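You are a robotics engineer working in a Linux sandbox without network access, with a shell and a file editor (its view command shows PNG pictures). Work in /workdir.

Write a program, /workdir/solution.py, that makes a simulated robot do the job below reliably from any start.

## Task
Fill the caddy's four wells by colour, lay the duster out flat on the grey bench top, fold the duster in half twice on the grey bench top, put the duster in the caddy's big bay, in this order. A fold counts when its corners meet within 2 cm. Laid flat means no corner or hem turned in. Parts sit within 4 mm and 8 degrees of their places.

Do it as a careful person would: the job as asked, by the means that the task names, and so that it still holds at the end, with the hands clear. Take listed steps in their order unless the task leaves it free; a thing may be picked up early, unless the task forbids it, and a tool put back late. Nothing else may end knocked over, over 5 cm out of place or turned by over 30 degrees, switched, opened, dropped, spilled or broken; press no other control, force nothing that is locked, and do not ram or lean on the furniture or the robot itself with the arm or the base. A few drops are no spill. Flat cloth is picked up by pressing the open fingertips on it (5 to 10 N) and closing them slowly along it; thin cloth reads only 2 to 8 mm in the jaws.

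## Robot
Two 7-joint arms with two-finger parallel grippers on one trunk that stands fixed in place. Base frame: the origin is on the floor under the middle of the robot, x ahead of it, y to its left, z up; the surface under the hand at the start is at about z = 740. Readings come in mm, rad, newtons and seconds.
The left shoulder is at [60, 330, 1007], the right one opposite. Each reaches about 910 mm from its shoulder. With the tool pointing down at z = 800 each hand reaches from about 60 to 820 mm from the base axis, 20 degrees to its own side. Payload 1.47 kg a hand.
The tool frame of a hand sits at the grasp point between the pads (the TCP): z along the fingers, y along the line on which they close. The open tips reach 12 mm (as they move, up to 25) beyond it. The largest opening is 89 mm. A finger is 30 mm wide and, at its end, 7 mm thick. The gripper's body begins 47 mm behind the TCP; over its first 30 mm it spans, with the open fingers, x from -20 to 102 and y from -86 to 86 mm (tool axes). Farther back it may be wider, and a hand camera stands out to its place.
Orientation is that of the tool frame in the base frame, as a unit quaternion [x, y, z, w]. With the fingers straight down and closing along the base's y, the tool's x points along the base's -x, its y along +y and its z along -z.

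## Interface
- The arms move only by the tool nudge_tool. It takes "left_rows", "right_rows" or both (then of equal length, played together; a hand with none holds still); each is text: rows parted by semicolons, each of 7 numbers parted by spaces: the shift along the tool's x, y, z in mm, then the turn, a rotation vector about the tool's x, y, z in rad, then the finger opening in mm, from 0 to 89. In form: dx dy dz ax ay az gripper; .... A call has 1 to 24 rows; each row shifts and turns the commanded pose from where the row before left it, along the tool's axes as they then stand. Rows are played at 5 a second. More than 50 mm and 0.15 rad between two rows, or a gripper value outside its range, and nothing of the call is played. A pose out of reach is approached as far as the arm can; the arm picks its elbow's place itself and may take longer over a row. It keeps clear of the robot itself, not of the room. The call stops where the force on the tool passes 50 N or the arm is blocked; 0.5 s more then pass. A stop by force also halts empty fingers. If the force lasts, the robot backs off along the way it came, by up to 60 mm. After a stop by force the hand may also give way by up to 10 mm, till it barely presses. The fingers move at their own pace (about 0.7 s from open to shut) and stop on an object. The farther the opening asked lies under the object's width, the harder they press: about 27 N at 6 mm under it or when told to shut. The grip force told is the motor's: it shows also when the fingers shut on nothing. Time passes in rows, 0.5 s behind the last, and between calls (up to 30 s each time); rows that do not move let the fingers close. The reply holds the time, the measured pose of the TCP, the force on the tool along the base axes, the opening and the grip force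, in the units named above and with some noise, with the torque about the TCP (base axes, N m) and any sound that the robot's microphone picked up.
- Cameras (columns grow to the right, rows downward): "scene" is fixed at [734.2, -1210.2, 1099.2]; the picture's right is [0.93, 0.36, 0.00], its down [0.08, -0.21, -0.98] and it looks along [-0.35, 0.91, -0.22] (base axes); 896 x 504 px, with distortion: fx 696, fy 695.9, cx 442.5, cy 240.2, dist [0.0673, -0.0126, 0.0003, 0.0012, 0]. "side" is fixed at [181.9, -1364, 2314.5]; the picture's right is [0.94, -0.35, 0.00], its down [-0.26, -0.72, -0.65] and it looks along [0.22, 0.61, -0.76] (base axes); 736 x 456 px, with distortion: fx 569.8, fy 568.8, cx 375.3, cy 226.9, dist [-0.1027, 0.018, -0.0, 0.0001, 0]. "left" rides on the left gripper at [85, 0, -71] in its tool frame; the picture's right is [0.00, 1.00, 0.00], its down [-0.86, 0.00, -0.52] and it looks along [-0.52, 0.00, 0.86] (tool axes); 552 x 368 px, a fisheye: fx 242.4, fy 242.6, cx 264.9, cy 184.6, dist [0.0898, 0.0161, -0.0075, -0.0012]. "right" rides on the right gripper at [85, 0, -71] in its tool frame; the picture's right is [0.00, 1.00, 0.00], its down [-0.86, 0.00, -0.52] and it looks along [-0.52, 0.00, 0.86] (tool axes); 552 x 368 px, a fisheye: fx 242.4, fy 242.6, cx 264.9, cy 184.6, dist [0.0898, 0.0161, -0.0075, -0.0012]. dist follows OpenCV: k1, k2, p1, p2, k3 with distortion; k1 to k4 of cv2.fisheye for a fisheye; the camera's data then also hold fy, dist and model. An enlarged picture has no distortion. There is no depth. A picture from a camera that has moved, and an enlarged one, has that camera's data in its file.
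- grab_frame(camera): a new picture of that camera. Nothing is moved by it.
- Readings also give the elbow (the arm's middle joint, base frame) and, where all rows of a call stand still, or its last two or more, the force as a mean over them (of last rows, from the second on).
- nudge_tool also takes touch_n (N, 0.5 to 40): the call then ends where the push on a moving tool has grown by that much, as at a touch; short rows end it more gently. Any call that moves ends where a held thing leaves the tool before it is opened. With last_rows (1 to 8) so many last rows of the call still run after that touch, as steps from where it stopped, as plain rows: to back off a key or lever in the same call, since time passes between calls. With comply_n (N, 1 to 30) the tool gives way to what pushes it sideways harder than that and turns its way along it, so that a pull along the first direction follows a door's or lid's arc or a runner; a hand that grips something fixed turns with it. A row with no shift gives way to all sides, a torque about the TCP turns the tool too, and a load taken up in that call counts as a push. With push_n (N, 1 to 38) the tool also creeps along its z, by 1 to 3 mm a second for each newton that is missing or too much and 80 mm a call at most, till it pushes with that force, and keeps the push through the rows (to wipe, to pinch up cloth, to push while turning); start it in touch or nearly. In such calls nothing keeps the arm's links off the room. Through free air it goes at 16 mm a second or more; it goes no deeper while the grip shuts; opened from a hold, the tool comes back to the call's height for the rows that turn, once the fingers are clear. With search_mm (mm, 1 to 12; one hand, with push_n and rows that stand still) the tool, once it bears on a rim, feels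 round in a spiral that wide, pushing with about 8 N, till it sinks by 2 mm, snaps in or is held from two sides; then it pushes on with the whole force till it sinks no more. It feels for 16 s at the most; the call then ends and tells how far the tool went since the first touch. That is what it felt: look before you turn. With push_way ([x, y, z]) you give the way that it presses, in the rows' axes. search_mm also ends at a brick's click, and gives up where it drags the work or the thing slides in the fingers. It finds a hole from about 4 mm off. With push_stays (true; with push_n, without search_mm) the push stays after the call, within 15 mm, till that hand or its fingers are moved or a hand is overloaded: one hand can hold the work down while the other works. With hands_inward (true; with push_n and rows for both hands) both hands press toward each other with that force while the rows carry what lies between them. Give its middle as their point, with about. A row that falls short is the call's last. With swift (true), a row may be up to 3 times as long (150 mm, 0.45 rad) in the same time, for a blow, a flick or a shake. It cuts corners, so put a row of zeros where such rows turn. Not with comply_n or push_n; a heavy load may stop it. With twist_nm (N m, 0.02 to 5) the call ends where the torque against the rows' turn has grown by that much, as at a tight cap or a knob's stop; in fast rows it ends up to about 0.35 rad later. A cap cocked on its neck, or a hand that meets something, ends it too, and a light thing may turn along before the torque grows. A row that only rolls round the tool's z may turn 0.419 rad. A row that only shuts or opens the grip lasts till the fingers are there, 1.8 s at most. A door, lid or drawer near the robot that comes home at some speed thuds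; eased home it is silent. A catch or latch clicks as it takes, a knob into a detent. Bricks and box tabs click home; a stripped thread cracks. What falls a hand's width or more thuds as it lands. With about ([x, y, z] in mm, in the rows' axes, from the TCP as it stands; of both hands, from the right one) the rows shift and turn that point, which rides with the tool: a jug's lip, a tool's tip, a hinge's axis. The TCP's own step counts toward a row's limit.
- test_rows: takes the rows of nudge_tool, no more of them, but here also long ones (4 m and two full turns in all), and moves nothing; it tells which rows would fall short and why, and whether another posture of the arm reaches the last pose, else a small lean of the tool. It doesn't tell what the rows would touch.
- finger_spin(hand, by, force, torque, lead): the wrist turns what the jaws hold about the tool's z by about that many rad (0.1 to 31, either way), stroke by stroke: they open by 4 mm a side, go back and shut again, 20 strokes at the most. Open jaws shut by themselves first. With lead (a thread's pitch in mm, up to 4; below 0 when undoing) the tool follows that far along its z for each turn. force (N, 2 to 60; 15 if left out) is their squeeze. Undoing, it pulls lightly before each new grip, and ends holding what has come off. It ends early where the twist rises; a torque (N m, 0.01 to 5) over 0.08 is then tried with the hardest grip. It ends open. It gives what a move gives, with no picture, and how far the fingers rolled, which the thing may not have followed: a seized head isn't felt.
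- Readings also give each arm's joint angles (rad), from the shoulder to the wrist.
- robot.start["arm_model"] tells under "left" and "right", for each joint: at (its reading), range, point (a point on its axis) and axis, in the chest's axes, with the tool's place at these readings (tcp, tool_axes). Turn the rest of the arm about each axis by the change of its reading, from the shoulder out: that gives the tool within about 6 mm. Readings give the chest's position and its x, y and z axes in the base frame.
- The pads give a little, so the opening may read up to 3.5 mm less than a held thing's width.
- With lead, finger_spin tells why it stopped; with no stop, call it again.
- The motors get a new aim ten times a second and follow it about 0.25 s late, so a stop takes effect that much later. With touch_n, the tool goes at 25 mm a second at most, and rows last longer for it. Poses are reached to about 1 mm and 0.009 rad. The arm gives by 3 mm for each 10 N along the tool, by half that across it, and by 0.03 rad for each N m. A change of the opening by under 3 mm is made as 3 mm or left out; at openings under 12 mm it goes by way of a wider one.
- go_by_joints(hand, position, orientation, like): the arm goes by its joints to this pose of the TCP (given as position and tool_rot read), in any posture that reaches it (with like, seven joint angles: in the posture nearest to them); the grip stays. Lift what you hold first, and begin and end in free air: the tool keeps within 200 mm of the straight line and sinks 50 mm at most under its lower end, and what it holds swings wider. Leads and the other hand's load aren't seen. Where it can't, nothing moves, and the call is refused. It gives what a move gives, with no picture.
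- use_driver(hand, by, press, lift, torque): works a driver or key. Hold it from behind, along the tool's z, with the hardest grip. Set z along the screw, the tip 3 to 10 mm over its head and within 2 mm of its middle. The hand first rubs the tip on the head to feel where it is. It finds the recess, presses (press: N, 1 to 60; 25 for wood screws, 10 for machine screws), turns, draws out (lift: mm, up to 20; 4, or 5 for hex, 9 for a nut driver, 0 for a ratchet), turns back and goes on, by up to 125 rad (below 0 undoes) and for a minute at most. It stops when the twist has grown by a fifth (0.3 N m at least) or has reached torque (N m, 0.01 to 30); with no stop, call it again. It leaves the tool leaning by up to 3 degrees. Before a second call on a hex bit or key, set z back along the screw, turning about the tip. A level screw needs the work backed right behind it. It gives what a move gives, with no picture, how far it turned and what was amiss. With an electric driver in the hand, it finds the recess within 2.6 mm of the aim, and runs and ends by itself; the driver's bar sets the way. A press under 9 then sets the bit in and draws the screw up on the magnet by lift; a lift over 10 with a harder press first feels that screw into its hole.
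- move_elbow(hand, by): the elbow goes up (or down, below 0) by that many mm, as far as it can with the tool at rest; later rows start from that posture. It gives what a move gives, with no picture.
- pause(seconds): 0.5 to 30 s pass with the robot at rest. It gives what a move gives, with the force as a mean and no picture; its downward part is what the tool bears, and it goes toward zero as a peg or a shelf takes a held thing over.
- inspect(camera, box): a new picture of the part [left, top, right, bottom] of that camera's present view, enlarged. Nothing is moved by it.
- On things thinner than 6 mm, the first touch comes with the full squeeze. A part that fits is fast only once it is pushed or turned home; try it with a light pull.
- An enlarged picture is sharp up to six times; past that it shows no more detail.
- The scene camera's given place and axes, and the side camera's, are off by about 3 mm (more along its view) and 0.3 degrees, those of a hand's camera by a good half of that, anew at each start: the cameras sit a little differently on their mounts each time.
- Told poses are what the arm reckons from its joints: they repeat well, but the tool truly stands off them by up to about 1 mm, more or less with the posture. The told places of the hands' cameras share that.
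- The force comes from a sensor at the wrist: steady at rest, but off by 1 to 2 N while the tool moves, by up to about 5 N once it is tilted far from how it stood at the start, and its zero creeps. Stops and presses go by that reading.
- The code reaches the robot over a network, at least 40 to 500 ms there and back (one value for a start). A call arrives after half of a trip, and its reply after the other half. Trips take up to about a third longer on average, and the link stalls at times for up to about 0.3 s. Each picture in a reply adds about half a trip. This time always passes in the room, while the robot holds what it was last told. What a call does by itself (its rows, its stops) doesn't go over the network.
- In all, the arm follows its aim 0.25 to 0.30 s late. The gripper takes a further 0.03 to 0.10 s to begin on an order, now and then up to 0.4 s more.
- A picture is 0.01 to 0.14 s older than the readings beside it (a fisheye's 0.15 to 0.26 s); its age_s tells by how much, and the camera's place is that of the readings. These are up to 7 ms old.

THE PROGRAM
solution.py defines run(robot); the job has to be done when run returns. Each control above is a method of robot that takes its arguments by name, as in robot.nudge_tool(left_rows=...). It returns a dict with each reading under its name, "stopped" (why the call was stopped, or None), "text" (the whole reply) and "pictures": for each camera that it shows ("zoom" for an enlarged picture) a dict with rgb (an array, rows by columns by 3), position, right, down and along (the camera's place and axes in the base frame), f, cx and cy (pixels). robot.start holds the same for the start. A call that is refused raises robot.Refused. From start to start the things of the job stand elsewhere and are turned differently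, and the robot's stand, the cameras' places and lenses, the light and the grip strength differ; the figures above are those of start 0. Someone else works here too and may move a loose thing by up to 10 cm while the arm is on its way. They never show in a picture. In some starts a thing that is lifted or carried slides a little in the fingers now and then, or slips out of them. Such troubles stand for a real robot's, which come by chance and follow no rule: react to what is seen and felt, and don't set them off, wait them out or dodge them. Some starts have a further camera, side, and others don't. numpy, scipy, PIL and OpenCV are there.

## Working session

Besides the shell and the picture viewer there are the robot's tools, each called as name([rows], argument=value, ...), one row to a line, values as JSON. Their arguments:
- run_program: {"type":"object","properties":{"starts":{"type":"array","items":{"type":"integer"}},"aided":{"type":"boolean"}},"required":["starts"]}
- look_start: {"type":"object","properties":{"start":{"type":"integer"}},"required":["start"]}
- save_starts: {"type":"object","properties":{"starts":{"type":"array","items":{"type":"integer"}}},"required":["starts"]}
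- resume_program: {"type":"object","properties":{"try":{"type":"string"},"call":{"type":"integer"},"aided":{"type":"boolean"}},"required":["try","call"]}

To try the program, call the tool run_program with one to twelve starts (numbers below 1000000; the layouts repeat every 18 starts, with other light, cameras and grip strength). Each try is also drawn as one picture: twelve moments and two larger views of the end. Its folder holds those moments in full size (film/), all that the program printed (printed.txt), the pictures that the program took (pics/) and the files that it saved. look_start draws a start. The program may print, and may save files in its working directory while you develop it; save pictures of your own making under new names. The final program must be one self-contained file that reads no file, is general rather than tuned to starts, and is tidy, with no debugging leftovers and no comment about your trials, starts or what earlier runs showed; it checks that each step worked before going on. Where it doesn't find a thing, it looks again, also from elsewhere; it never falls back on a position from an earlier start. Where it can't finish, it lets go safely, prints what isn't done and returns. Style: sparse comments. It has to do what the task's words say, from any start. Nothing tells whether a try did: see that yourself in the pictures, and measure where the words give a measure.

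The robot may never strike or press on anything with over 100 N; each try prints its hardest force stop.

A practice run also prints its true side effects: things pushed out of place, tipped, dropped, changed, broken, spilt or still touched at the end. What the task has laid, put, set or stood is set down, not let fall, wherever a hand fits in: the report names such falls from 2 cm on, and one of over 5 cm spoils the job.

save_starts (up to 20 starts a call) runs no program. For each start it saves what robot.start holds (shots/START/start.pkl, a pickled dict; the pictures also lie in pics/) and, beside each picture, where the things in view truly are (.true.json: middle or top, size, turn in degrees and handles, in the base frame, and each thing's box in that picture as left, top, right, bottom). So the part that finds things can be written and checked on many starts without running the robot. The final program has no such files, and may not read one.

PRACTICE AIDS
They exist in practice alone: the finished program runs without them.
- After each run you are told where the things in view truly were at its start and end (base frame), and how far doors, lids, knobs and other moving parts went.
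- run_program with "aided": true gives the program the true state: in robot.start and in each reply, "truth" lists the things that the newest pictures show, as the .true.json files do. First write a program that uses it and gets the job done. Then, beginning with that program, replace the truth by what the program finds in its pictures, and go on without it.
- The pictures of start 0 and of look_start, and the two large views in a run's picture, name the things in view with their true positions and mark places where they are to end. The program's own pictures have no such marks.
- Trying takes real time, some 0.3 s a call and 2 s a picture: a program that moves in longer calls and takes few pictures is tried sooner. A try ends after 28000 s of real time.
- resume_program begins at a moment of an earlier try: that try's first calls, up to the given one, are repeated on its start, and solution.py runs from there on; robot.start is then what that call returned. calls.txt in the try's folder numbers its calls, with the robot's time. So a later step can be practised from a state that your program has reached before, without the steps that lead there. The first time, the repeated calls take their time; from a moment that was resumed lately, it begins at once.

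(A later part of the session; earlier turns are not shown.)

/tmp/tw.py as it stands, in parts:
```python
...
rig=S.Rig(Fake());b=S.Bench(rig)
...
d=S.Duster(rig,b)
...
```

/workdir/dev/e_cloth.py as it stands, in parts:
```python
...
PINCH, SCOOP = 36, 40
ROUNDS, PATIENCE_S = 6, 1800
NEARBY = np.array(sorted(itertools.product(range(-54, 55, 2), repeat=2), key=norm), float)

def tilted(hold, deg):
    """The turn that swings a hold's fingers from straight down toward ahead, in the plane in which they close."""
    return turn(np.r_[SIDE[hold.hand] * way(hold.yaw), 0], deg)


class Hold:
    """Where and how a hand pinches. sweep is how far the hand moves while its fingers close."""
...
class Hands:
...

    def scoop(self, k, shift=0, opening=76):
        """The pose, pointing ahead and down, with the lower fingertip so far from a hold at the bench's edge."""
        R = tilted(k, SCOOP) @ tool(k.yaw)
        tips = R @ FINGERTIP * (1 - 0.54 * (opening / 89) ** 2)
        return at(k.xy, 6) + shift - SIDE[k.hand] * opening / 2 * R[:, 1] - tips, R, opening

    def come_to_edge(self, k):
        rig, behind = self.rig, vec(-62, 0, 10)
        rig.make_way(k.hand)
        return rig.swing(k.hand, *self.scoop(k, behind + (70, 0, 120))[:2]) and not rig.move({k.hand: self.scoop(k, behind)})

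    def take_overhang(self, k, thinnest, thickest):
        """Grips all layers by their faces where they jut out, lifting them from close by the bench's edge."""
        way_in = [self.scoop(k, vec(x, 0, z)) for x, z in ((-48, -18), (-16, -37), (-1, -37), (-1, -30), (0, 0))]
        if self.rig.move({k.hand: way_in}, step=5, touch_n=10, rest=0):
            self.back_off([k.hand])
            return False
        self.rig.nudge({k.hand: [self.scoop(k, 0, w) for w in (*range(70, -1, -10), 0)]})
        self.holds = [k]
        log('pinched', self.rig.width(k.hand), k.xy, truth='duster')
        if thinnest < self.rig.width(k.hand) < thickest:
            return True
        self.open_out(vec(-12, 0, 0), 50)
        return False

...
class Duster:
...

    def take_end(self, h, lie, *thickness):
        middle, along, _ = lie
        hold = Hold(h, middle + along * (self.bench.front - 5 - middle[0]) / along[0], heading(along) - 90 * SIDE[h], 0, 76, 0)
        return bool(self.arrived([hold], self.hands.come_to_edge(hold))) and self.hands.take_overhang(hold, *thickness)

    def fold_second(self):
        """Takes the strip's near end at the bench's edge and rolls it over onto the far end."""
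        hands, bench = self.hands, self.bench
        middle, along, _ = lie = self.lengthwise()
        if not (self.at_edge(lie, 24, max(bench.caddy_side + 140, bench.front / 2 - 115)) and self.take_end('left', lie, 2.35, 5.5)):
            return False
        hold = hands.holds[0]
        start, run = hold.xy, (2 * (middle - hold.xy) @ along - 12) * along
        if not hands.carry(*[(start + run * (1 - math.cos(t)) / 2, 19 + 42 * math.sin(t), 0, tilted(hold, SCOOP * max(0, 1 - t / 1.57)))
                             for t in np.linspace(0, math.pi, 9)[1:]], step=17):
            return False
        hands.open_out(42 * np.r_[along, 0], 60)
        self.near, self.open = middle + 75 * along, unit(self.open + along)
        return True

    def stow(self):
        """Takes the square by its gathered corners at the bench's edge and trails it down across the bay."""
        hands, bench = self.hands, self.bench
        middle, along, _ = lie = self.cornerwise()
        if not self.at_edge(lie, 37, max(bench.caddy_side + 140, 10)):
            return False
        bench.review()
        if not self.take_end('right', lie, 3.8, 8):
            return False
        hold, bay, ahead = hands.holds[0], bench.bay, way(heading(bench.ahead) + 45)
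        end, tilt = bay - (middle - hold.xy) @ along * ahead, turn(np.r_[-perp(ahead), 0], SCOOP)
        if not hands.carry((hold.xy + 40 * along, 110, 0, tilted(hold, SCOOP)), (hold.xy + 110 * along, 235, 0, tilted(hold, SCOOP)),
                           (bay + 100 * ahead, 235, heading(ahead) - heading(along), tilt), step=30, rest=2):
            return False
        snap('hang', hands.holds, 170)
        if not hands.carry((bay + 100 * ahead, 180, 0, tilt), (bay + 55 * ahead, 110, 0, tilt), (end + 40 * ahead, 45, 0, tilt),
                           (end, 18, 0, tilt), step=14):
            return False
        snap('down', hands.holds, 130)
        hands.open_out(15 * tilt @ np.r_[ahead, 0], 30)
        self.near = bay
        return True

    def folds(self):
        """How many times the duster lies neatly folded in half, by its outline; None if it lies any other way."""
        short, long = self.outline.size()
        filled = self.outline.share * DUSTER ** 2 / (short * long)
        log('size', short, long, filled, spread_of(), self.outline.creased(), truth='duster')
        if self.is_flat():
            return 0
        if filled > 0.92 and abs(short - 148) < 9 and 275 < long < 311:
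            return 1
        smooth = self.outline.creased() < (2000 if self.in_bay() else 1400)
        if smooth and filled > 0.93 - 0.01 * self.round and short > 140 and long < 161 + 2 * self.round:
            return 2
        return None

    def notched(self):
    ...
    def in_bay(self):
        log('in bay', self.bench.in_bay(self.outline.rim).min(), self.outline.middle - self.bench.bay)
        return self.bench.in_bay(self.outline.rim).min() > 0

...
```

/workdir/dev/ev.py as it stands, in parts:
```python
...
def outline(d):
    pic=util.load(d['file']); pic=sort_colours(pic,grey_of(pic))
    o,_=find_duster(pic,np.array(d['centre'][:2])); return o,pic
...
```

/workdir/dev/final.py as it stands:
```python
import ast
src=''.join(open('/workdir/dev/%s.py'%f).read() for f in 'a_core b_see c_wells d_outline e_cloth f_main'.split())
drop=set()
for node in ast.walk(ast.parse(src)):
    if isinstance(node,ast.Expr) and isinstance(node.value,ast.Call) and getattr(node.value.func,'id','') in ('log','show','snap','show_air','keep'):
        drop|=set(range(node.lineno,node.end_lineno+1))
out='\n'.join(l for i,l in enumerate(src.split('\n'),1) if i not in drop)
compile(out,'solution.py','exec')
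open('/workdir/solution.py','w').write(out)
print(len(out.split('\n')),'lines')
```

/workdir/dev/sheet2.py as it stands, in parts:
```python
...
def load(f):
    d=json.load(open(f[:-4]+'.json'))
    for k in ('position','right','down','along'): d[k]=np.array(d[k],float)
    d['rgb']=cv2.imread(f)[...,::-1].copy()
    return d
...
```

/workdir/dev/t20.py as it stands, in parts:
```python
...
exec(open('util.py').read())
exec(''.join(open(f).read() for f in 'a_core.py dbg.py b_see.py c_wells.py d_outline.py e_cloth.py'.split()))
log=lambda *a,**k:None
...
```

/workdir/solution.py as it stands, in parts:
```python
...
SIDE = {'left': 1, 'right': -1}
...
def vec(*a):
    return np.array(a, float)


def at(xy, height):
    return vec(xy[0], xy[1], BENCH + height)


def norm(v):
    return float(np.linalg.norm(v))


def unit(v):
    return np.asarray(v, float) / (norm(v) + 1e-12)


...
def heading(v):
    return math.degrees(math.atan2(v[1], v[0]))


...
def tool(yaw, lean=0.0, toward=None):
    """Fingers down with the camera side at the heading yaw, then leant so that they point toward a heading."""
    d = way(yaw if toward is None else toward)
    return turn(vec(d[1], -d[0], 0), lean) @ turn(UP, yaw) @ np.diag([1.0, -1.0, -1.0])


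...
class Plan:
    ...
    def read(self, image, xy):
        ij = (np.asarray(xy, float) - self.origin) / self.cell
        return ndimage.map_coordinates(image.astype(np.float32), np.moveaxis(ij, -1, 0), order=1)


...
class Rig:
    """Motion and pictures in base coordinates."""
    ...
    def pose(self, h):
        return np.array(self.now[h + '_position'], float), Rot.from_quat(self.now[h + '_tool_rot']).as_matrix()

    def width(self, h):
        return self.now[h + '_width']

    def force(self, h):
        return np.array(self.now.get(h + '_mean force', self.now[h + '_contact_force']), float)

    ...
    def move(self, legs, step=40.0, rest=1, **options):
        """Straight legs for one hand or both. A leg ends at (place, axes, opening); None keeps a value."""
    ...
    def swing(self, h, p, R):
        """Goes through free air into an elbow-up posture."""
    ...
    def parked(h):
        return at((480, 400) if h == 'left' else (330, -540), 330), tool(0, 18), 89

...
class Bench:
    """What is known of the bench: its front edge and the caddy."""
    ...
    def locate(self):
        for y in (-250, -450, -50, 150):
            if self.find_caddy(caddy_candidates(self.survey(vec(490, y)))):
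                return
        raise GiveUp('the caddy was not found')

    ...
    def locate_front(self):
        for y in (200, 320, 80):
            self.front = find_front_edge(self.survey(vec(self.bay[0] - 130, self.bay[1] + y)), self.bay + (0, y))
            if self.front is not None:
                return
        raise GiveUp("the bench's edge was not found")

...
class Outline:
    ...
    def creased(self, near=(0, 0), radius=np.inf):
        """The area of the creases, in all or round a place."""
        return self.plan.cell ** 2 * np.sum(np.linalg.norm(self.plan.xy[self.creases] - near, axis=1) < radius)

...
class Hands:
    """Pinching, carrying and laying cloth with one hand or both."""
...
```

```bash
cd /workdir/dev; python3 - <<'E'
def sub(f,a,b):
    s=open(f).read(); assert s.count(a)==1,(f,a,s.count(a)); open(f,'w').write(s.replace(a,b))
f='e_cloth.py'
sub(f,'ROUNDS, PATIENCE_S = 6, 1800\n','''ROUNDS, PATIENCE_S = 6, 2000
# Opening, lower fingertip's way in (ahead, up) and grip widths; under drooping corners it follows the arc of their tips
STRIP_END = 76, ((-48, -18), (-16, -37), (-1, -37), (-1, -30)), (2.35, 5.5)
CORNERS = 89, ((-48, -18), (-16, -46), (-1, -46), (-2, -41), (-10, -29), (-9, -16)), (3.8, 8)
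''')
sub(f,'''    def scoop(self, k, shift=0, opening=76):
        """The pose, pointing ahead and down, with the lower fingertip so far from a hold at the bench's edge."""
        R = tilted(k, SCOOP) @ tool(k.yaw)
''','''    def scoop(self, k, shift, share=1.0):
        """The pose, pointing ahead and down, with the lower fingertip so far from a hold at the bench's edge."""
        R, opening = tilted(k, SCOOP) @ tool(k.yaw), share * k.opening
''')
sub(f,'''    def take_overhang(self, k, thinnest, thickest):''','''    def take_overhang(self, k, way_in, widths):''')
sub(f,'''        way_in = [self.scoop(k, vec(x, 0, z)) for x, z in ((-48, -18), (-16, -37), (-1, -37), (-1, -30), (0, 0))]
        if self.rig.move({k.hand: way_in}, step=5, touch_n=10, rest=0):
''','''        legs = [self.scoop(k, vec(x, 0, z)) for x, z in (*way_in, (0, 0))]
        if self.rig.move({k.hand: legs}, step=5, touch_n=10, rest=0):
''')
sub(f,'''[self.scoop(k, 0, w) for w in (*range(70, -1, -10), 0)]''','''[self.scoop(k, 0, w / k.opening) for w in (*range(k.opening // 10 * 10, -1, -10), 0)]''')
sub(f,'if thinnest < self.rig.width(k.hand) < thickest:','if widths[0] < self.rig.width(k.hand) < widths[1]:')
sub(f,'def take_end(self, h, lie, *thickness):','def take_end(self, h, lie, opening, way_in, widths):')
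sub(f,'heading(along) - 90 * SIDE[h], 0, 76, 0)','heading(along) - 90 * SIDE[h], 0, opening, 0)')
sub(f,'self.hands.take_overhang(hold, *thickness)','self.hands.take_overhang(hold, way_in, widths)')
sub(f,"self.take_end('left', lie, 2.35, 5.5)","self.take_end('left', lie, *STRIP_END)")
sub(f,"self.take_end('right', lie, 3.8, 8)","self.take_end('right', lie, *CORNERS)")
sub(f,"""        self.near = bay
""","""        self.near, self.open = bay, -ahead
""")
sub(f,'''        smooth = self.outline.creased() < (2000 if self.in_bay() else 1400)
        if smooth and filled > 0.93 - 0.01 * self.round and short > 140 and long < 161 + 2 * self.round:
            return 2
        return None
''','''        if filled > 0.93 - 0.01 * self.round and short > 140 and long < 161 + 2 * self.round and self.top_lies_true():
            return 2
        return None

    def top_lies_true(self):
        """Whether no edge of the square's top layers shows well inside it, least of all by the gathered corners."""
        o, corners = self.outline, self.outline.corners()
        i = (corners @ self.open).argmax()
        depths = (o.plan.xy[o.creases] - corners[i]) @ np.array([unit(corners[j] - corners[i]) for j in (i - 1, i - 3)]).T
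        inside = o.plan.cell ** 2 * np.sum((depths.min(1) > 10) & (np.linalg.norm(depths, axis=1) < 45))
        return inside < 125 + 15 * self.round and o.creased() < 2000
''')
E
python3 final.py; python3 lint.py; cp ../solution.py old/final_c.py; cd ..; cat > /tmp/t2.py <<'E'
exec(open('/tmp/tw.py').read().split('for gap in')[0])
D=pickle.load(open('/tmp/c1.pkl','rb'))+pickle.load(open('/tmp/c2.pkl','rb'))
for e in D:
    if e['stage']=='f2': continue
    d.outline=e['o']; d.open=S.unit({'bay':(-1,-1),'edge':(-1,0)}[e['stage']])
    if d.folds()!=2: print(e['start'],e['n'],e['stage'],d.folds())
for h,spec in (('left',S.STRIP_END),('right',S.CORNERS)):
    k=S.Hold(h,S.vec(380,10),-90*S.SIDE[h],0,spec[0],0)
    print(d.hands.come_to_edge(k), d.hands.take_overhang(k,*spec[1:]))
E
python3 /tmp/t2.py; sed -n '/def stow/,/def folds/p' solution.py | head -24
```

```text
2082 lines
94 262 edge None
98 308 edge None
98 315 edge None
98 333 bay None
99 366 edge None
99 383 bay None
102 254 edge None
102 256 edge None
108 275 edge None
108 292 bay None
True False
True False
    def stow(self):
        """Takes the square by its gathered corners at the bench's edge and trails it down across the bay."""
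        hands, bench = self.hands, self.bench
        middle, along, _ = lie = self.cornerwise()
        if not self.at_edge(lie, 37, max(bench.caddy_side + 140, 10)):
            return False
        bench.review()
        if not self.take_end('right', lie, *CORNERS):
            return False
        hold, bay, ahead = hands.holds[0], bench.bay, way(heading(bench.ahead) + 45)
        end, tilt = bay - (middle - hold.xy) @ along * ahead, turn(np.r_[-perp(ahead), 0], SCOOP)
        if not hands.carry((hold.xy + 40 * along, 110, 0, tilted(hold, SCOOP)), (hold.xy + 110 * along, 235, 0, tilted(hold, SCOOP)),
                           (bay + 100 * ahead, 235, heading(ahead) - heading(along), tilt), step=30, rest=2):
            return False
        if not hands.carry((bay + 100 * ahead, 180, 0, tilt), (bay + 55 * ahead, 110, 0, tilt), (end + 40 * ahead, 45, 0, tilt),
                           (end, 18, 0, tilt), step=14):
            return False
        hands.open_out(15 * tilt @ np.r_[ahead, 0], 30)
        self.near, self.open = bay, -ahead
        return True

    def folds(self):
```

```bash
cd /workdir; cat dev/old/final_c.py > solution.py; cat >> solution.py <<'E'


def run(robot):
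    rig = Rig(robot)
    bench = Bench(rig)
    rig.swing('left', *rig.parked('left')[:2])
    rig.swing('right', at((490, -250), 340), tool(0, 31))
    bench.locate()
    bench.locate_front()
    hands = Hands(rig, bench)
    k = Hold('right', vec(bench.front - 5, max(bench.caddy_side + 140, 10)), 90, 0, 89, 0)
    print('front', bench.front, k.xy, hands.come_to_edge(k))
    for x, z in CORNERS[1] + ((0, 0),):
        p, R, w = hands.scoop(k, vec(x, 0, z))
        why = rig.move({'right': (p, R, w)}, step=5, touch_n=10, rest=1)
        print(x, z, why and why[:60], np.round(rig.pose('right')[0] - p, 1), np.round(rig.force('right'), 1))
    rig.move({'right': hands.scoop(k, vec(-62, 0, 10))})
    print(hands.take_overhang(k, *CORNERS[1:]), rig.now['time'])
E
```

```text
(no output)
```

run_program(starts=[88,92,96], aided=true)

```text
start 88: the program ran to its end; ended at 44 s after 23 calls; force stops 0; side effects: none; picture: runs/066_start88/film.png
truly, at the start (base frame, mm): screen spray middle [348.0, -315.0, 800.0], turned 95.0 degrees; swab tube middle [496.0, -69.0, 789.0], turned 11.0 degrees; dust brush middle [363.0, -176.0, 790.0], turned -58.0 degrees; polish jar middle [427.0, -51.0, 768.0], turned -177.0 degrees; duster middle [421.0, 231.0, 761.0], its own corners [[440.0, 339.0, 750.0], [478.0, 246.0, 743.0], [315.0, 158.0, 741.0], [378.0, 278.0, 741.0]], 21% lying open; grey bench top top [635.0, 20.0, 740.0], turned -90.0 degrees; caddy's big bay top [488.0, -325.0, 744.0], turned -90.0 degrees; cleaning caddy middle [520.0, -325.0, 755.0], turned -90.0 degrees
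truly, at the end (base frame, mm): screen spray middle [348.0, -315.0, 800.0], turned 95.0 degrees; swab tube middle [496.0, -69.0, 789.0], turned 11.0 degrees; dust brush middle [363.0, -176.0, 790.0], turned -58.0 degrees; polish jar middle [427.0, -51.0, 768.0], turned -177.0 degrees; duster middle [421.0, 231.0, 761.0], its own corners [[440.0, 339.0, 750.0], [478.0, 246.0, 743.0], [315.0, 158.0, 741.0], [378.0, 278.0, 741.0]], 21% lying open; grey bench top top [635.0, 20.0, 740.0], turned -90.0 degrees; caddy's big bay top [488.0, -325.0, 744.0], turned -90.0 degrees
front 289.58060780957146 [284.58060781  10.        ] True
-48 -18 None [ 1.  -0.1  0.1] [-0.9  0.3  0.8]
-16 -46 None [-0.4 -0.2  0.2] [-0.7  0.2  0.8]
-1 -46 None [ 0.2 -0.1 -0.1] [-0.8  0.4  0.9]
-2 -41 None [-0.3  0.1 -0.5] [-0.7  0.2  0.8]
-10 -29 None [ 0.2 -0.2  0.1] [-0.7  0.3  0.8]
-9 -16 None [-0.1  0.3  0.2] [-0.6  0.2  0.7]
0 0 None [ 0.  -0.1  0. ] [-0.6  0.5  0.6]
False 44.1

start 92: the program ran to its end; ended at 43 s after 23 calls; force stops 0; side effects: none; picture: runs/066_start92/film.png
truly, at the start (base frame, mm): screen spray middle [371.0, -402.0, 800.0], turned -107.0 degrees; swab tube middle [371.0, -26.0, 789.0], turned 13.0 degrees; dust brush middle [448.0, -37.0, 790.0], turned -114.0 degrees; polish jar middle [354.0, 47.0, 768.0], turned 89.0 degrees; duster middle [443.0, 373.0, 760.0], its own corners [[432.0, 479.0, 741.0], [487.0, 405.0, 748.0], [377.0, 259.0, 741.0], [414.0, 422.0, 743.0]], 24% lying open; grey bench top top [635.0, 120.0, 740.0], turned -90.0 degrees; caddy's big bay top [488.0, -225.0, 744.0], turned -90.0 degrees; cleaning caddy middle [520.0, -225.0, 755.0], turned -90.0 degrees
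truly, at the end (base frame, mm): screen spray middle [371.0, -402.0, 800.0], turned -107.0 degrees; swab tube middle [371.0, -26.0, 789.0], turned 13.0 degrees; dust brush middle [448.0, -37.0, 790.0], turned -114.0 degrees; polish jar middle [358.0, 52.0, 768.0], turned 94.0 degrees; duster middle [443.0, 373.0, 760.0], its own corners [[432.0, 479.0, 741.0], [487.0, 405.0, 748.0], [377.0, 259.0, 741.0], [414.0, 422.0, 743.0]], 24% lying open; grey bench top top [635.0, 120.0, 740.0], turned -90.0 degrees; caddy's big bay top [488.0, -225.0, 744.0], turned -90.0 degrees
front 286.2726081781097 [281.27260818  15.07340433] True
-48 -18 None [0.1 0.  0. ] [0.  0.4 0.9]
-16 -46 None [ 0.4  0.4 -0.5] [-0.2  0.4  0.6]
-1 -46 None [ 0.  -0.5 -0.5] [-0.1  0.3  0.7]
-2 -41 None [-0.6  0.1  0.6] [-0.2  0.6  0.6]
-10 -29 None [ 0.3  0.1 -0.4] [0.  0.1 0.5]
-9 -16 None [-0.7  0.   0.1] [-0.1  0.4  0.4]
0 0 None [ 0.4  0.  -0.4] [-0.1  0.6  0.9]
False 42.8

start 96: the program ran to its end; ended at 49 s after 23 calls; force stops 0; side effects: none; picture: runs/066_start96/film.png
truly, at the start (base frame, mm): screen spray middle [516.0, -205.0, 800.0], turned -105.0 degrees; swab tube middle [574.0, -26.0, 789.0], turned -76.0 degrees; dust brush middle [637.0, -53.0, 790.0], turned -124.0 degrees; polish jar middle [535.0, -364.0, 768.0], turned -99.0 degrees; duster middle [666.0, 370.0, 761.0], its own corners [[684.0, 479.0, 748.0], [723.0, 392.0, 744.0], [567.0, 286.0, 741.0], [638.0, 406.0, 786.0]], 18% lying open; grey bench top top [835.0, 70.0, 740.0], turned -90.0 degrees; caddy's big bay top [688.0, -275.0, 744.0], turned -90.0 degrees
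truly, at the end (base frame, mm): screen spray middle [516.0, -205.0, 800.0], turned -105.0 degrees; swab tube middle [574.0, -26.0, 789.0], turned -76.0 degrees; dust brush middle [637.0, -53.0, 790.0], turned -124.0 degrees; polish jar middle [535.0, -364.0, 768.0], turned -99.0 degrees; duster middle [666.0, 370.0, 761.0], its own corners [[684.0, 479.0, 748.0], [723.0, 392.0, 744.0], [567.0, 286.0, 741.0], [638.0, 406.0, 786.0]], 18% lying open; grey bench top top [835.0, 70.0, 740.0], turned -90.0 degrees; caddy's big bay top [688.0, -275.0, 744.0], turned -90.0 degrees
front 486.05485266554024 [481.05485267  10.        ] True
-48 -18 None [0.6 0.3 0.1] [0.  0.3 0.3]
-16 -46 None [0.  0.5 0.9] [ 0.1  0.2 -0.2]
-1 -46 None [ 0.1 -0.4 -0.8] [-0.3 -0.2  0. ]
-2 -41 None [-0.2  0.4 -0.1] [0.1 0.1 0.4]
-10 -29 None [ 0.1 -0.3  0. ] [ 0.  -0.2  0. ]
-9 -16 None [-0.1 -0.3  0.4] [ 0.1  0.4 -0.1]
0 0 None [ 0.2  0.6 -0.2] [0.1 0.3 0. ]
False 48.5
```

```bash
cd /workdir; cp dev/old/final_c.py solution.py
```

```text
(no output)
```

run_program(starts=[109,110,111,112,113,114,115,116,117,118,119,120], aided=false)

```text
start 109: the program ran to its end; ended at 1574 s after 630 calls; force stops 0; side effects: none; picture: runs/067_start109/film.png
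truly, at the start (base frame, mm): screen spray middle [566.0, 109.0, 800.0], turned -114.0 degrees; swab tube middle [375.0, -103.0, 789.0], turned 167.0 degrees; dust brush middle [388.0, 96.0, 790.0], turned -101.0 degrees; polish jar middle [462.0, -364.0, 768.0], turned -142.0 degrees; duster middle [506.0, 381.0, 758.0], its own corners [[535.0, 467.0, 741.0], [573.0, 402.0, 748.0], [392.0, 319.0, 741.0], [487.0, 444.0, 741.0]], 24% lying open; grey bench top top [685.0, 170.0, 740.0], turned -90.0 degrees; caddy's big bay top [538.0, -175.0, 744.0], turned -90.0 degrees; cleaning caddy middle [570.0, -175.0, 755.0], turned -90.0 degrees
truly, at the end (base frame, mm): screen spray middle [667.0, -103.0, 804.0], turned -154.0 degrees; swab tube middle [667.0, -151.0, 793.0], turned 131.0 degrees; dust brush middle [667.0, -192.0, 794.0], turned -154.0 degrees; polish jar middle [667.0, -243.0, 772.0], turned -143.0 degrees; duster middle [529.0, -183.0, 748.0], its own corners [[459.0, -255.0, 753.0], [461.0, -247.0, 759.0], [462.0, -249.0, 748.0], [461.0, -252.0, 750.0]], 27% lying open; grey bench top top [685.0, 170.0, 740.0], turned -90.0 degrees; caddy's big bay top [538.0, -175.0, 744.0], turned -90.0 degrees; new port board middle [468.0, -685.0, 757.0], turned -90.0 degrees; scrap tray middle [525.0, -548.0, 752.0], turned 0.0 degrees; spares board middle [525.0, -685.0, 748.0], turned -90.0 degrees; fresh battery middle [551.0, -685.0, 757.0], turned -90.0 degrees

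start 110: the program ran to its end; ended at 859 s after 351 calls; force stops 0; side effects: none; picture: runs/067_start110/film.png
truly, at the start (base frame, mm): screen spray middle [371.0, -402.0, 800.0], turned -107.0 degrees; swab tube middle [371.0, -26.0, 789.0], turned 13.0 degrees; dust brush middle [448.0, -37.0, 790.0], turned -114.0 degrees; polish jar middle [354.0, 47.0, 768.0], turned 89.0 degrees; duster middle [443.0, 373.0, 760.0], its own corners [[432.0, 479.0, 741.0], [487.0, 405.0, 748.0], [377.0, 259.0, 741.0], [414.0, 422.0, 743.0]], 24% lying open; grey bench top top [635.0, 120.0, 740.0], turned -90.0 degrees; caddy's big bay top [488.0, -225.0, 744.0], turned -90.0 degrees; cleaning caddy middle [520.0, -225.0, 755.0], turned -90.0 degrees
truly, at the end (base frame, mm): screen spray middle [616.0, -152.0, 804.0], turned -13.0 degrees; swab tube middle [617.0, -201.0, 793.0], turned -32.0 degrees; dust brush middle [618.0, -243.0, 794.0], turned -131.0 degrees; polish jar middle [618.0, -292.0, 772.0], turned 8.0 degrees; duster middle [476.0, -240.0, 748.0], its own corners [[407.0, -311.0, 748.0], [407.0, -308.0, 747.0], [406.0, -304.0, 756.0], [411.0, -312.0, 754.0]], 26% lying open; grey bench top top [635.0, 120.0, 740.0], turned -90.0 degrees; caddy's big bay top [488.0, -225.0, 744.0], turned -90.0 degrees; scrap tray middle [475.0, -598.0, 752.0], turned 0.0 degrees; new port board middle [418.0, -735.0, 757.0], turned -90.0 degrees; fresh battery middle [501.0, -735.0, 757.0], turned -90.0 degrees; spares board middle [475.0, -735.0, 748.0], turned -90.0 degrees

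start 111: the program ran to its end; ended at 485 s after 228 calls; force stops 0; side effects: none; picture: runs/067_start111/film.png
truly, at the start (base frame, mm): screen spray middle [540.0, -475.0, 800.0], turned -111.0 degrees; swab tube middle [541.0, -168.0, 789.0], turned 96.0 degrees; dust brush middle [439.0, -160.0, 790.0], turned -111.0 degrees; polish jar middle [446.0, -286.0, 768.0], turned -95.0 degrees; duster middle [620.0, 327.0, 763.0], its own corners [[626.0, 426.0, 746.0], [672.0, 351.0, 743.0], [528.0, 239.0, 741.0], [592.0, 375.0, 781.0]], 17% lying open; grey bench top top [735.0, 20.0, 740.0], turned -90.0 degrees; caddy's big bay top [588.0, -325.0, 744.0], turned -90.0 degrees; cleaning caddy middle [620.0, -325.0, 755.0], turned -90.0 degrees
truly, at the end (base frame, mm): screen spray middle [717.0, -252.0, 804.0], turned -94.0 degrees; swab tube middle [718.0, -300.0, 793.0], turned 77.0 degrees; dust brush middle [718.0, -342.0, 794.0], turned -135.0 degrees; polish jar middle [717.0, -392.0, 772.0], turned -102.0 degrees; duster middle [578.0, -335.0, 750.0], its own corners [[511.0, -404.0, 745.0], [508.0, -403.0, 749.0], [509.0, -414.0, 747.0], [508.0, -401.0, 746.0]], 25% lying open; grey bench top top [735.0, 20.0, 740.0], turned -90.0 degrees; caddy's big bay top [588.0, -325.0, 744.0], turned -90.0 degrees; scrap tray middle [575.0, -698.0, 752.0], turned 0.0 degrees

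start 112: the program ran to its end; ended at 475 s after 235 calls; force stops 0; side effects: none; picture: runs/067_start112/film.png
truly, at the start (base frame, mm): screen spray middle [446.0, -302.0, 800.0], turned 163.0 degrees; swab tube middle [599.0, -120.0, 789.0], turned -100.0 degrees; dust brush middle [576.0, -69.0, 790.0], turned -128.0 degrees; polish jar middle [436.0, -18.0, 768.0], turned -1.0 degrees; duster middle [532.0, 388.0, 763.0], its own corners [[545.0, 486.0, 741.0], [590.0, 412.0, 742.0], [426.0, 300.0, 741.0], [521.0, 433.0, 797.0]], 18% lying open; grey bench top top [735.0, 70.0, 740.0], turned -90.0 degrees; caddy's big bay top [588.0, -275.0, 744.0], turned -90.0 degrees; cleaning caddy middle [620.0, -275.0, 755.0], turned -90.0 degrees
truly, at the end (base frame, mm): screen spray middle [718.0, -202.0, 804.0], turned 158.0 degrees; swab tube middle [718.0, -252.0, 793.0], turned -122.0 degrees; dust brush middle [716.0, -292.0, 794.0], turned -64.0 degrees; polish jar middle [717.0, -342.0, 772.0], turned -40.0 degrees; duster middle [576.0, -288.0, 748.0], its own corners [[505.0, -361.0, 747.0], [513.0, -362.0, 748.0], [509.0, -360.0, 751.0], [516.0, -362.0, 745.0]], 26% lying open; grey bench top top [735.0, 70.0, 740.0], turned -90.0 degrees; caddy's big bay top [588.0, -275.0, 744.0], turned -90.0 degrees; scrap tray middle [575.0, -648.0, 752.0], turned 0.0 degrees; new port board middle [518.0, -785.0, 757.0], turned -90.0 degrees

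start 113: the program ran to its end; ended at 1711 s after 737 calls; force stops 0; side effects: none; picture: runs/067_start113/film.png
truly, at the start (base frame, mm): screen spray middle [431.0, -284.0, 800.0], turned -145.0 degrees; swab tube middle [548.0, -404.0, 789.0], turned -22.0 degrees; dust brush middle [455.0, -135.0, 790.0], turned -103.0 degrees; polish jar middle [532.0, -22.0, 768.0], turned 9.0 degrees; duster middle [590.0, 300.0, 760.0], its own corners [[593.0, 408.0, 741.0], [645.0, 334.0, 745.0], [521.0, 185.0, 741.0], [557.0, 359.0, 742.0]], 25% lying open; grey bench top top [735.0, 120.0, 740.0], turned -90.0 degrees; caddy's big bay top [588.0, -225.0, 744.0], turned -90.0 degrees; cleaning caddy middle [620.0, -225.0, 755.0], turned -90.0 degrees
truly, at the end (base frame, mm): screen spray middle [718.0, -154.0, 804.0], turned -152.0 degrees; swab tube middle [718.0, -201.0, 793.0], turned -12.0 degrees; dust brush middle [718.0, -243.0, 794.0], turned -101.0 degrees; polish jar middle [717.0, -293.0, 772.0], turned -23.0 degrees; duster middle [579.0, -238.0, 748.0], its own corners [[509.0, -310.0, 756.0], [518.0, -310.0, 759.0], [508.0, -305.0, 745.0], [510.0, -306.0, 747.0]], 26% lying open; grey bench top top [735.0, 120.0, 740.0], turned -90.0 degrees; caddy's big bay top [588.0, -225.0, 744.0], turned -90.0 degrees; scrap tray middle [575.0, -598.0, 752.0], turned 0.0 degrees; new port board middle [518.0, -735.0, 757.0], turned -90.0 degrees

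start 114: the program ran to its end; ended at 2025 s after 813 calls; force stops 0; side effects: none; picture: runs/067_start114/film.png
truly, at the start (base frame, mm): screen spray middle [516.0, -205.0, 800.0], turned -105.0 degrees; swab tube middle [574.0, -26.0, 789.0], turned -76.0 degrees; dust brush middle [637.0, -53.0, 790.0], turned -124.0 degrees; polish jar middle [535.0, -364.0, 768.0], turned -99.0 degrees; duster middle [666.0, 370.0, 761.0], its own corners [[684.0, 479.0, 748.0], [723.0, 392.0, 744.0], [567.0, 286.0, 741.0], [638.0, 406.0, 786.0]], 18% lying open; grey bench top top [835.0, 70.0, 740.0], turned -90.0 degrees; caddy's big bay top [688.0, -275.0, 744.0], turned -90.0 degrees; cleaning caddy middle [720.0, -275.0, 755.0], turned -90.0 degrees
truly, at the end (base frame, mm): screen spray middle [815.0, -203.0, 804.0], turned -127.0 degrees; swab tube middle [817.0, -251.0, 793.0], turned -106.0 degrees; dust brush middle [817.0, -293.0, 794.0], turned -109.0 degrees; polish jar middle [818.0, -342.0, 772.0], turned -96.0 degrees; duster middle [673.0, -286.0, 748.0], its own corners [[607.0, -353.0, 756.0], [620.0, -341.0, 763.0], [602.0, -354.0, 745.0], [604.0, -353.0, 747.0]], 27% lying open; grey bench top top [835.0, 70.0, 740.0], turned -90.0 degrees; caddy's big bay top [688.0, -275.0, 744.0], turned -90.0 degrees
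Stopped: the duster could not be laid out flat. Not done: laying the duster out flat, the first fold, the second fold, putting the duster in the big bay.

start 115: the program ran to its end; ended at 588 s after 286 calls; force stops 0; side effects: none; picture: runs/067_start115/film.png
truly, at the start (base frame, mm): screen spray middle [628.0, 29.0, 800.0], turned 25.0 degrees; swab tube middle [576.0, -433.0, 789.0], turned 50.0 degrees; dust brush middle [552.0, -155.0, 790.0], turned -71.0 degrees; polish jar middle [645.0, -368.0, 768.0], turned -102.0 degrees; duster middle [699.0, 365.0, 761.0], its own corners [[726.0, 457.0, 741.0], [766.0, 386.0, 745.0], [592.0, 283.0, 741.0], [672.0, 417.0, 741.0]], 23% lying open; grey bench top top [835.0, 120.0, 740.0], turned -90.0 degrees; caddy's big bay top [688.0, -225.0, 744.0], turned -90.0 degrees; cleaning caddy middle [720.0, -225.0, 755.0], turned -90.0 degrees
truly, at the end (base frame, mm): screen spray middle [817.0, -153.0, 804.0], turned -7.0 degrees; swab tube middle [816.0, -201.0, 793.0], turned 60.0 degrees; dust brush middle [817.0, -243.0, 794.0], turned -91.0 degrees; polish jar middle [817.0, -293.0, 772.0], turned -29.0 degrees; duster middle [678.0, -234.0, 748.0], its own corners [[610.0, -301.0, 757.0], [608.0, -299.0, 746.0], [608.0, -300.0, 751.0], [608.0, -306.0, 755.0]], 27% lying open; grey bench top top [835.0, 120.0, 740.0], turned -90.0 degrees; caddy's big bay top [688.0, -225.0, 744.0], turned -90.0 degrees

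start 116: the program ran to its end; ended at 579 s after 246 calls; force stops 0; side effects: none; picture: runs/067_start116/film.png
truly, at the start (base frame, mm): screen spray middle [492.0, -357.0, 800.0], turned 153.0 degrees; swab tube middle [437.0, 70.0, 789.0], turned -46.0 degrees; dust brush middle [427.0, -100.0, 790.0], turned -76.0 degrees; polish jar middle [513.0, 111.0, 768.0], turned -4.0 degrees; duster middle [623.0, 407.0, 763.0], its own corners [[647.0, 506.0, 745.0], [681.0, 422.0, 743.0], [524.0, 328.0, 741.0], [613.0, 468.0, 742.0]], 23% lying open; grey bench top top [735.0, 170.0, 740.0], turned -90.0 degrees; caddy's big bay top [589.0, -175.0, 744.0], turned -90.0 degrees; cleaning caddy middle [620.0, -175.0, 755.0], turned -90.0 degrees
truly, at the end (base frame, mm): screen spray middle [716.0, -102.0, 804.0], turned 153.0 degrees; swab tube middle [717.0, -150.0, 793.0], turned -93.0 degrees; dust brush middle [717.0, -192.0, 794.0], turned -106.0 degrees; polish jar middle [718.0, -242.0, 772.0], turned -49.0 degrees; duster middle [575.0, -190.0, 748.0], its own corners [[505.0, -259.0, 746.0], [504.0, -260.0, 748.0], [506.0, -263.0, 752.0], [514.0, -263.0, 753.0]], 26% lying open; grey bench top top [735.0, 170.0, 740.0], turned -90.0 degrees; caddy's big bay top [589.0, -175.0, 744.0], turned -90.0 degrees; new port board middle [518.0, -685.0, 757.0], turned -90.0 degrees; scrap tray middle [575.0, -548.0, 752.0], turned 0.0 degrees; spares board middle [575.0, -685.0, 748.0], turned -90.0 degrees; fresh battery middle [602.0, -685.0, 757.0], turned -90.0 degrees

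start 117: the program ran to its end; ended at 1127 s after 461 calls; force stops 0; side effects: none; picture: runs/067_start117/film.png
truly, at the start (base frame, mm): screen spray middle [447.0, -119.0, 800.0], turned 83.0 degrees; swab tube middle [594.0, -116.0, 789.0], turned 49.0 degrees; dust brush middle [509.0, -175.0, 790.0], turned -83.0 degrees; polish jar middle [435.0, -305.0, 768.0], turned 42.0 degrees; duster middle [614.0, 326.0, 761.0], its own corners [[638.0, 425.0, 741.0], [677.0, 342.0, 750.0], [513.0, 245.0, 741.0], [598.0, 388.0, 741.0]], 24% lying open; grey bench top top [735.0, 20.0, 740.0], turned -90.0 degrees; caddy's big bay top [588.0, -325.0, 744.0], turned -90.0 degrees; cleaning caddy middle [620.0, -325.0, 755.0], turned -90.0 degrees
truly, at the end (base frame, mm): screen spray middle [718.0, -254.0, 804.0], turned 55.0 degrees; swab tube middle [718.0, -302.0, 793.0], turned 28.0 degrees; dust brush middle [718.0, -342.0, 794.0], turned -162.0 degrees; polish jar middle [718.0, -393.0, 772.0], turned 38.0 degrees; duster middle [584.0, -335.0, 749.0], its own corners [[512.0, -405.0, 754.0], [509.0, -402.0, 745.0], [518.0, -403.0, 746.0], [521.0, -404.0, 745.0]], 26% lying open; grey bench top top [735.0, 20.0, 740.0], turned -90.0 degrees; caddy's big bay top [588.0, -325.0, 744.0], turned -90.0 degrees; scrap tray middle [575.0, -698.0, 752.0], turned 0.0 degrees

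start 118: the program ran to its end; ended at 697 s after 319 calls; force stops 0; side effects: none; picture: runs/067_start118/film.png
truly, at the start (base frame, mm): screen spray middle [465.0, -185.0, 800.0], turned 169.0 degrees; swab tube middle [502.0, -354.0, 789.0], turned -119.0 degrees; dust brush middle [549.0, -124.0, 790.0], turned -59.0 degrees; polish jar middle [514.0, -554.0, 768.0], turned -10.0 degrees; duster middle [594.0, 250.0, 761.0], its own corners [[607.0, 351.0, 741.0], [644.0, 279.0, 748.0], [522.0, 130.0, 741.0], [567.0, 310.0, 741.0]], 25% lying open; grey bench top top [785.0, -30.0, 740.0], turned -90.0 degrees; caddy's big bay top [638.0, -375.0, 744.0], turned -90.0 degrees; cleaning caddy middle [670.0, -375.0, 755.0], turned -90.0 degrees
truly, at the end (base frame, mm): screen spray middle [767.0, -304.0, 804.0], turned 149.0 degrees; swab tube middle [767.0, -351.0, 793.0], turned -116.0 degrees; dust brush middle [767.0, -392.0, 794.0], turned 18.0 degrees; polish jar middle [768.0, -443.0, 772.0], turned 15.0 degrees; duster middle [626.0, -386.0, 748.0], its own corners [[556.0, -454.0, 747.0], [568.0, -458.0, 755.0], [557.0, -460.0, 752.0], [556.0, -454.0, 749.0]], 27% lying open; grey bench top top [785.0, -30.0, 740.0], turned -90.0 degrees; caddy's big bay top [638.0, -375.0, 744.0], turned -90.0 degrees

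start 119: the program ran to its end; ended at 476 s after 213 calls; force stops 0; side effects: none; picture: runs/067_start119/film.png
truly, at the start (base frame, mm): screen spray middle [486.0, -485.0, 800.0], turned -165.0 degrees; swab tube middle [643.0, -188.0, 789.0], turned 140.0 degrees; dust brush middle [526.0, -213.0, 790.0], turned -86.0 degrees; polish jar middle [479.0, -413.0, 768.0], turned 139.0 degrees; duster middle [584.0, 215.0, 759.0], its own corners [[616.0, 315.0, 741.0], [649.0, 229.0, 750.0], [478.0, 126.0, 741.0], [556.0, 257.0, 741.0]], 23% lying open; grey bench top top [785.0, -30.0, 740.0], turned -90.0 degrees; caddy's big bay top [638.0, -375.0, 744.0], turned -90.0 degrees; cleaning caddy middle [670.0, -375.0, 755.0], turned -90.0 degrees
truly, at the end (base frame, mm): screen spray middle [766.0, -302.0, 804.0], turned -146.0 degrees; swab tube middle [766.0, -350.0, 793.0], turned 126.0 degrees; dust brush middle [768.0, -392.0, 794.0], turned -100.0 degrees; polish jar middle [767.0, -444.0, 772.0], turned -169.0 degrees; duster middle [621.0, -379.0, 748.0], its own corners [[553.0, -452.0, 750.0], [554.0, -453.0, 747.0], [555.0, -450.0, 746.0], [554.0, -446.0, 745.0]], 26% lying open; grey bench top top [785.0, -30.0, 740.0], turned -90.0 degrees; caddy's big bay top [638.0, -375.0, 744.0], turned -90.0 degrees

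start 120: the program ran to its end; ended at 639 s after 279 calls; force stops 0; side effects: none; picture: runs/067_start120/film.png
truly, at the start (base frame, mm): screen spray middle [345.0, -435.0, 800.0], turned 48.0 degrees; swab tube middle [496.0, -212.0, 789.0], turned 26.0 degrees; dust brush middle [439.0, -211.0, 790.0], turned -104.0 degrees; polish jar middle [330.0, -308.0, 768.0], turned -120.0 degrees; duster middle [422.0, 200.0, 760.0], its own corners [[383.0, 289.0, 742.0], [459.0, 245.0, 747.0], [390.0, 74.0, 741.0], [375.0, 252.0, 750.0]], 25% lying open; grey bench top top [635.0, -30.0, 740.0], turned -90.0 degrees; caddy's big bay top [488.0, -375.0, 744.0], turned -90.0 degrees; cleaning caddy middle [520.0, -375.0, 755.0], turned -90.0 degrees
truly, at the end (base frame, mm): screen spray middle [617.0, -303.0, 804.0], turned 147.0 degrees; swab tube middle [617.0, -351.0, 793.0], turned 11.0 degrees; dust brush middle [617.0, -392.0, 794.0], turned -112.0 degrees; polish jar middle [617.0, -443.0, 772.0], turned -24.0 degrees; duster middle [478.0, -383.0, 748.0], its own corners [[408.0, -451.0, 749.0], [409.0, -459.0, 751.0], [410.0, -450.0, 756.0], [408.0, -448.0, 746.0]], 26% lying open; grey bench top top [635.0, -30.0, 740.0], turned -90.0 degrees; caddy's big bay top [488.0, -375.0, 744.0], turned -90.0 degrees; scrap tray middle [475.0, -748.0, 752.0], turned 0.0 degrees; cleaning caddy middle [520.0, -375.0, 755.0], turned -90.0 degrees
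```

```bash
cd /workdir; cmp solution.py dev/old/final_c.py && echo same; python -m py_compile solution.py && echo compiles; ls -d runs/067*; for d in runs/067*; do echo "== $d"; cat $d/printed.txt 2>/dev/null | head -20; done; grep -n "open(\|np.load\|imread\|truth\|pickle" solution.py | head
```

```text
same
compiles
runs/067_start109
runs/067_start110
runs/067_start111
runs/067_start112
runs/067_start113
runs/067_start114
runs/067_start115
runs/067_start116
runs/067_start117
runs/067_start118
runs/067_start119
runs/067_start120
== runs/067_start109
== runs/067_start110
== runs/067_start111
== runs/067_start112
== runs/067_start113
== runs/067_start114
Stopped: the duster could not be laid out flat. Not done: laying the duster out flat, the first fold, the second fold, putting the duster in the big bay.
== runs/067_start115
== runs/067_start116
== runs/067_start117
== runs/067_start118
== runs/067_start119
== runs/067_start120
```

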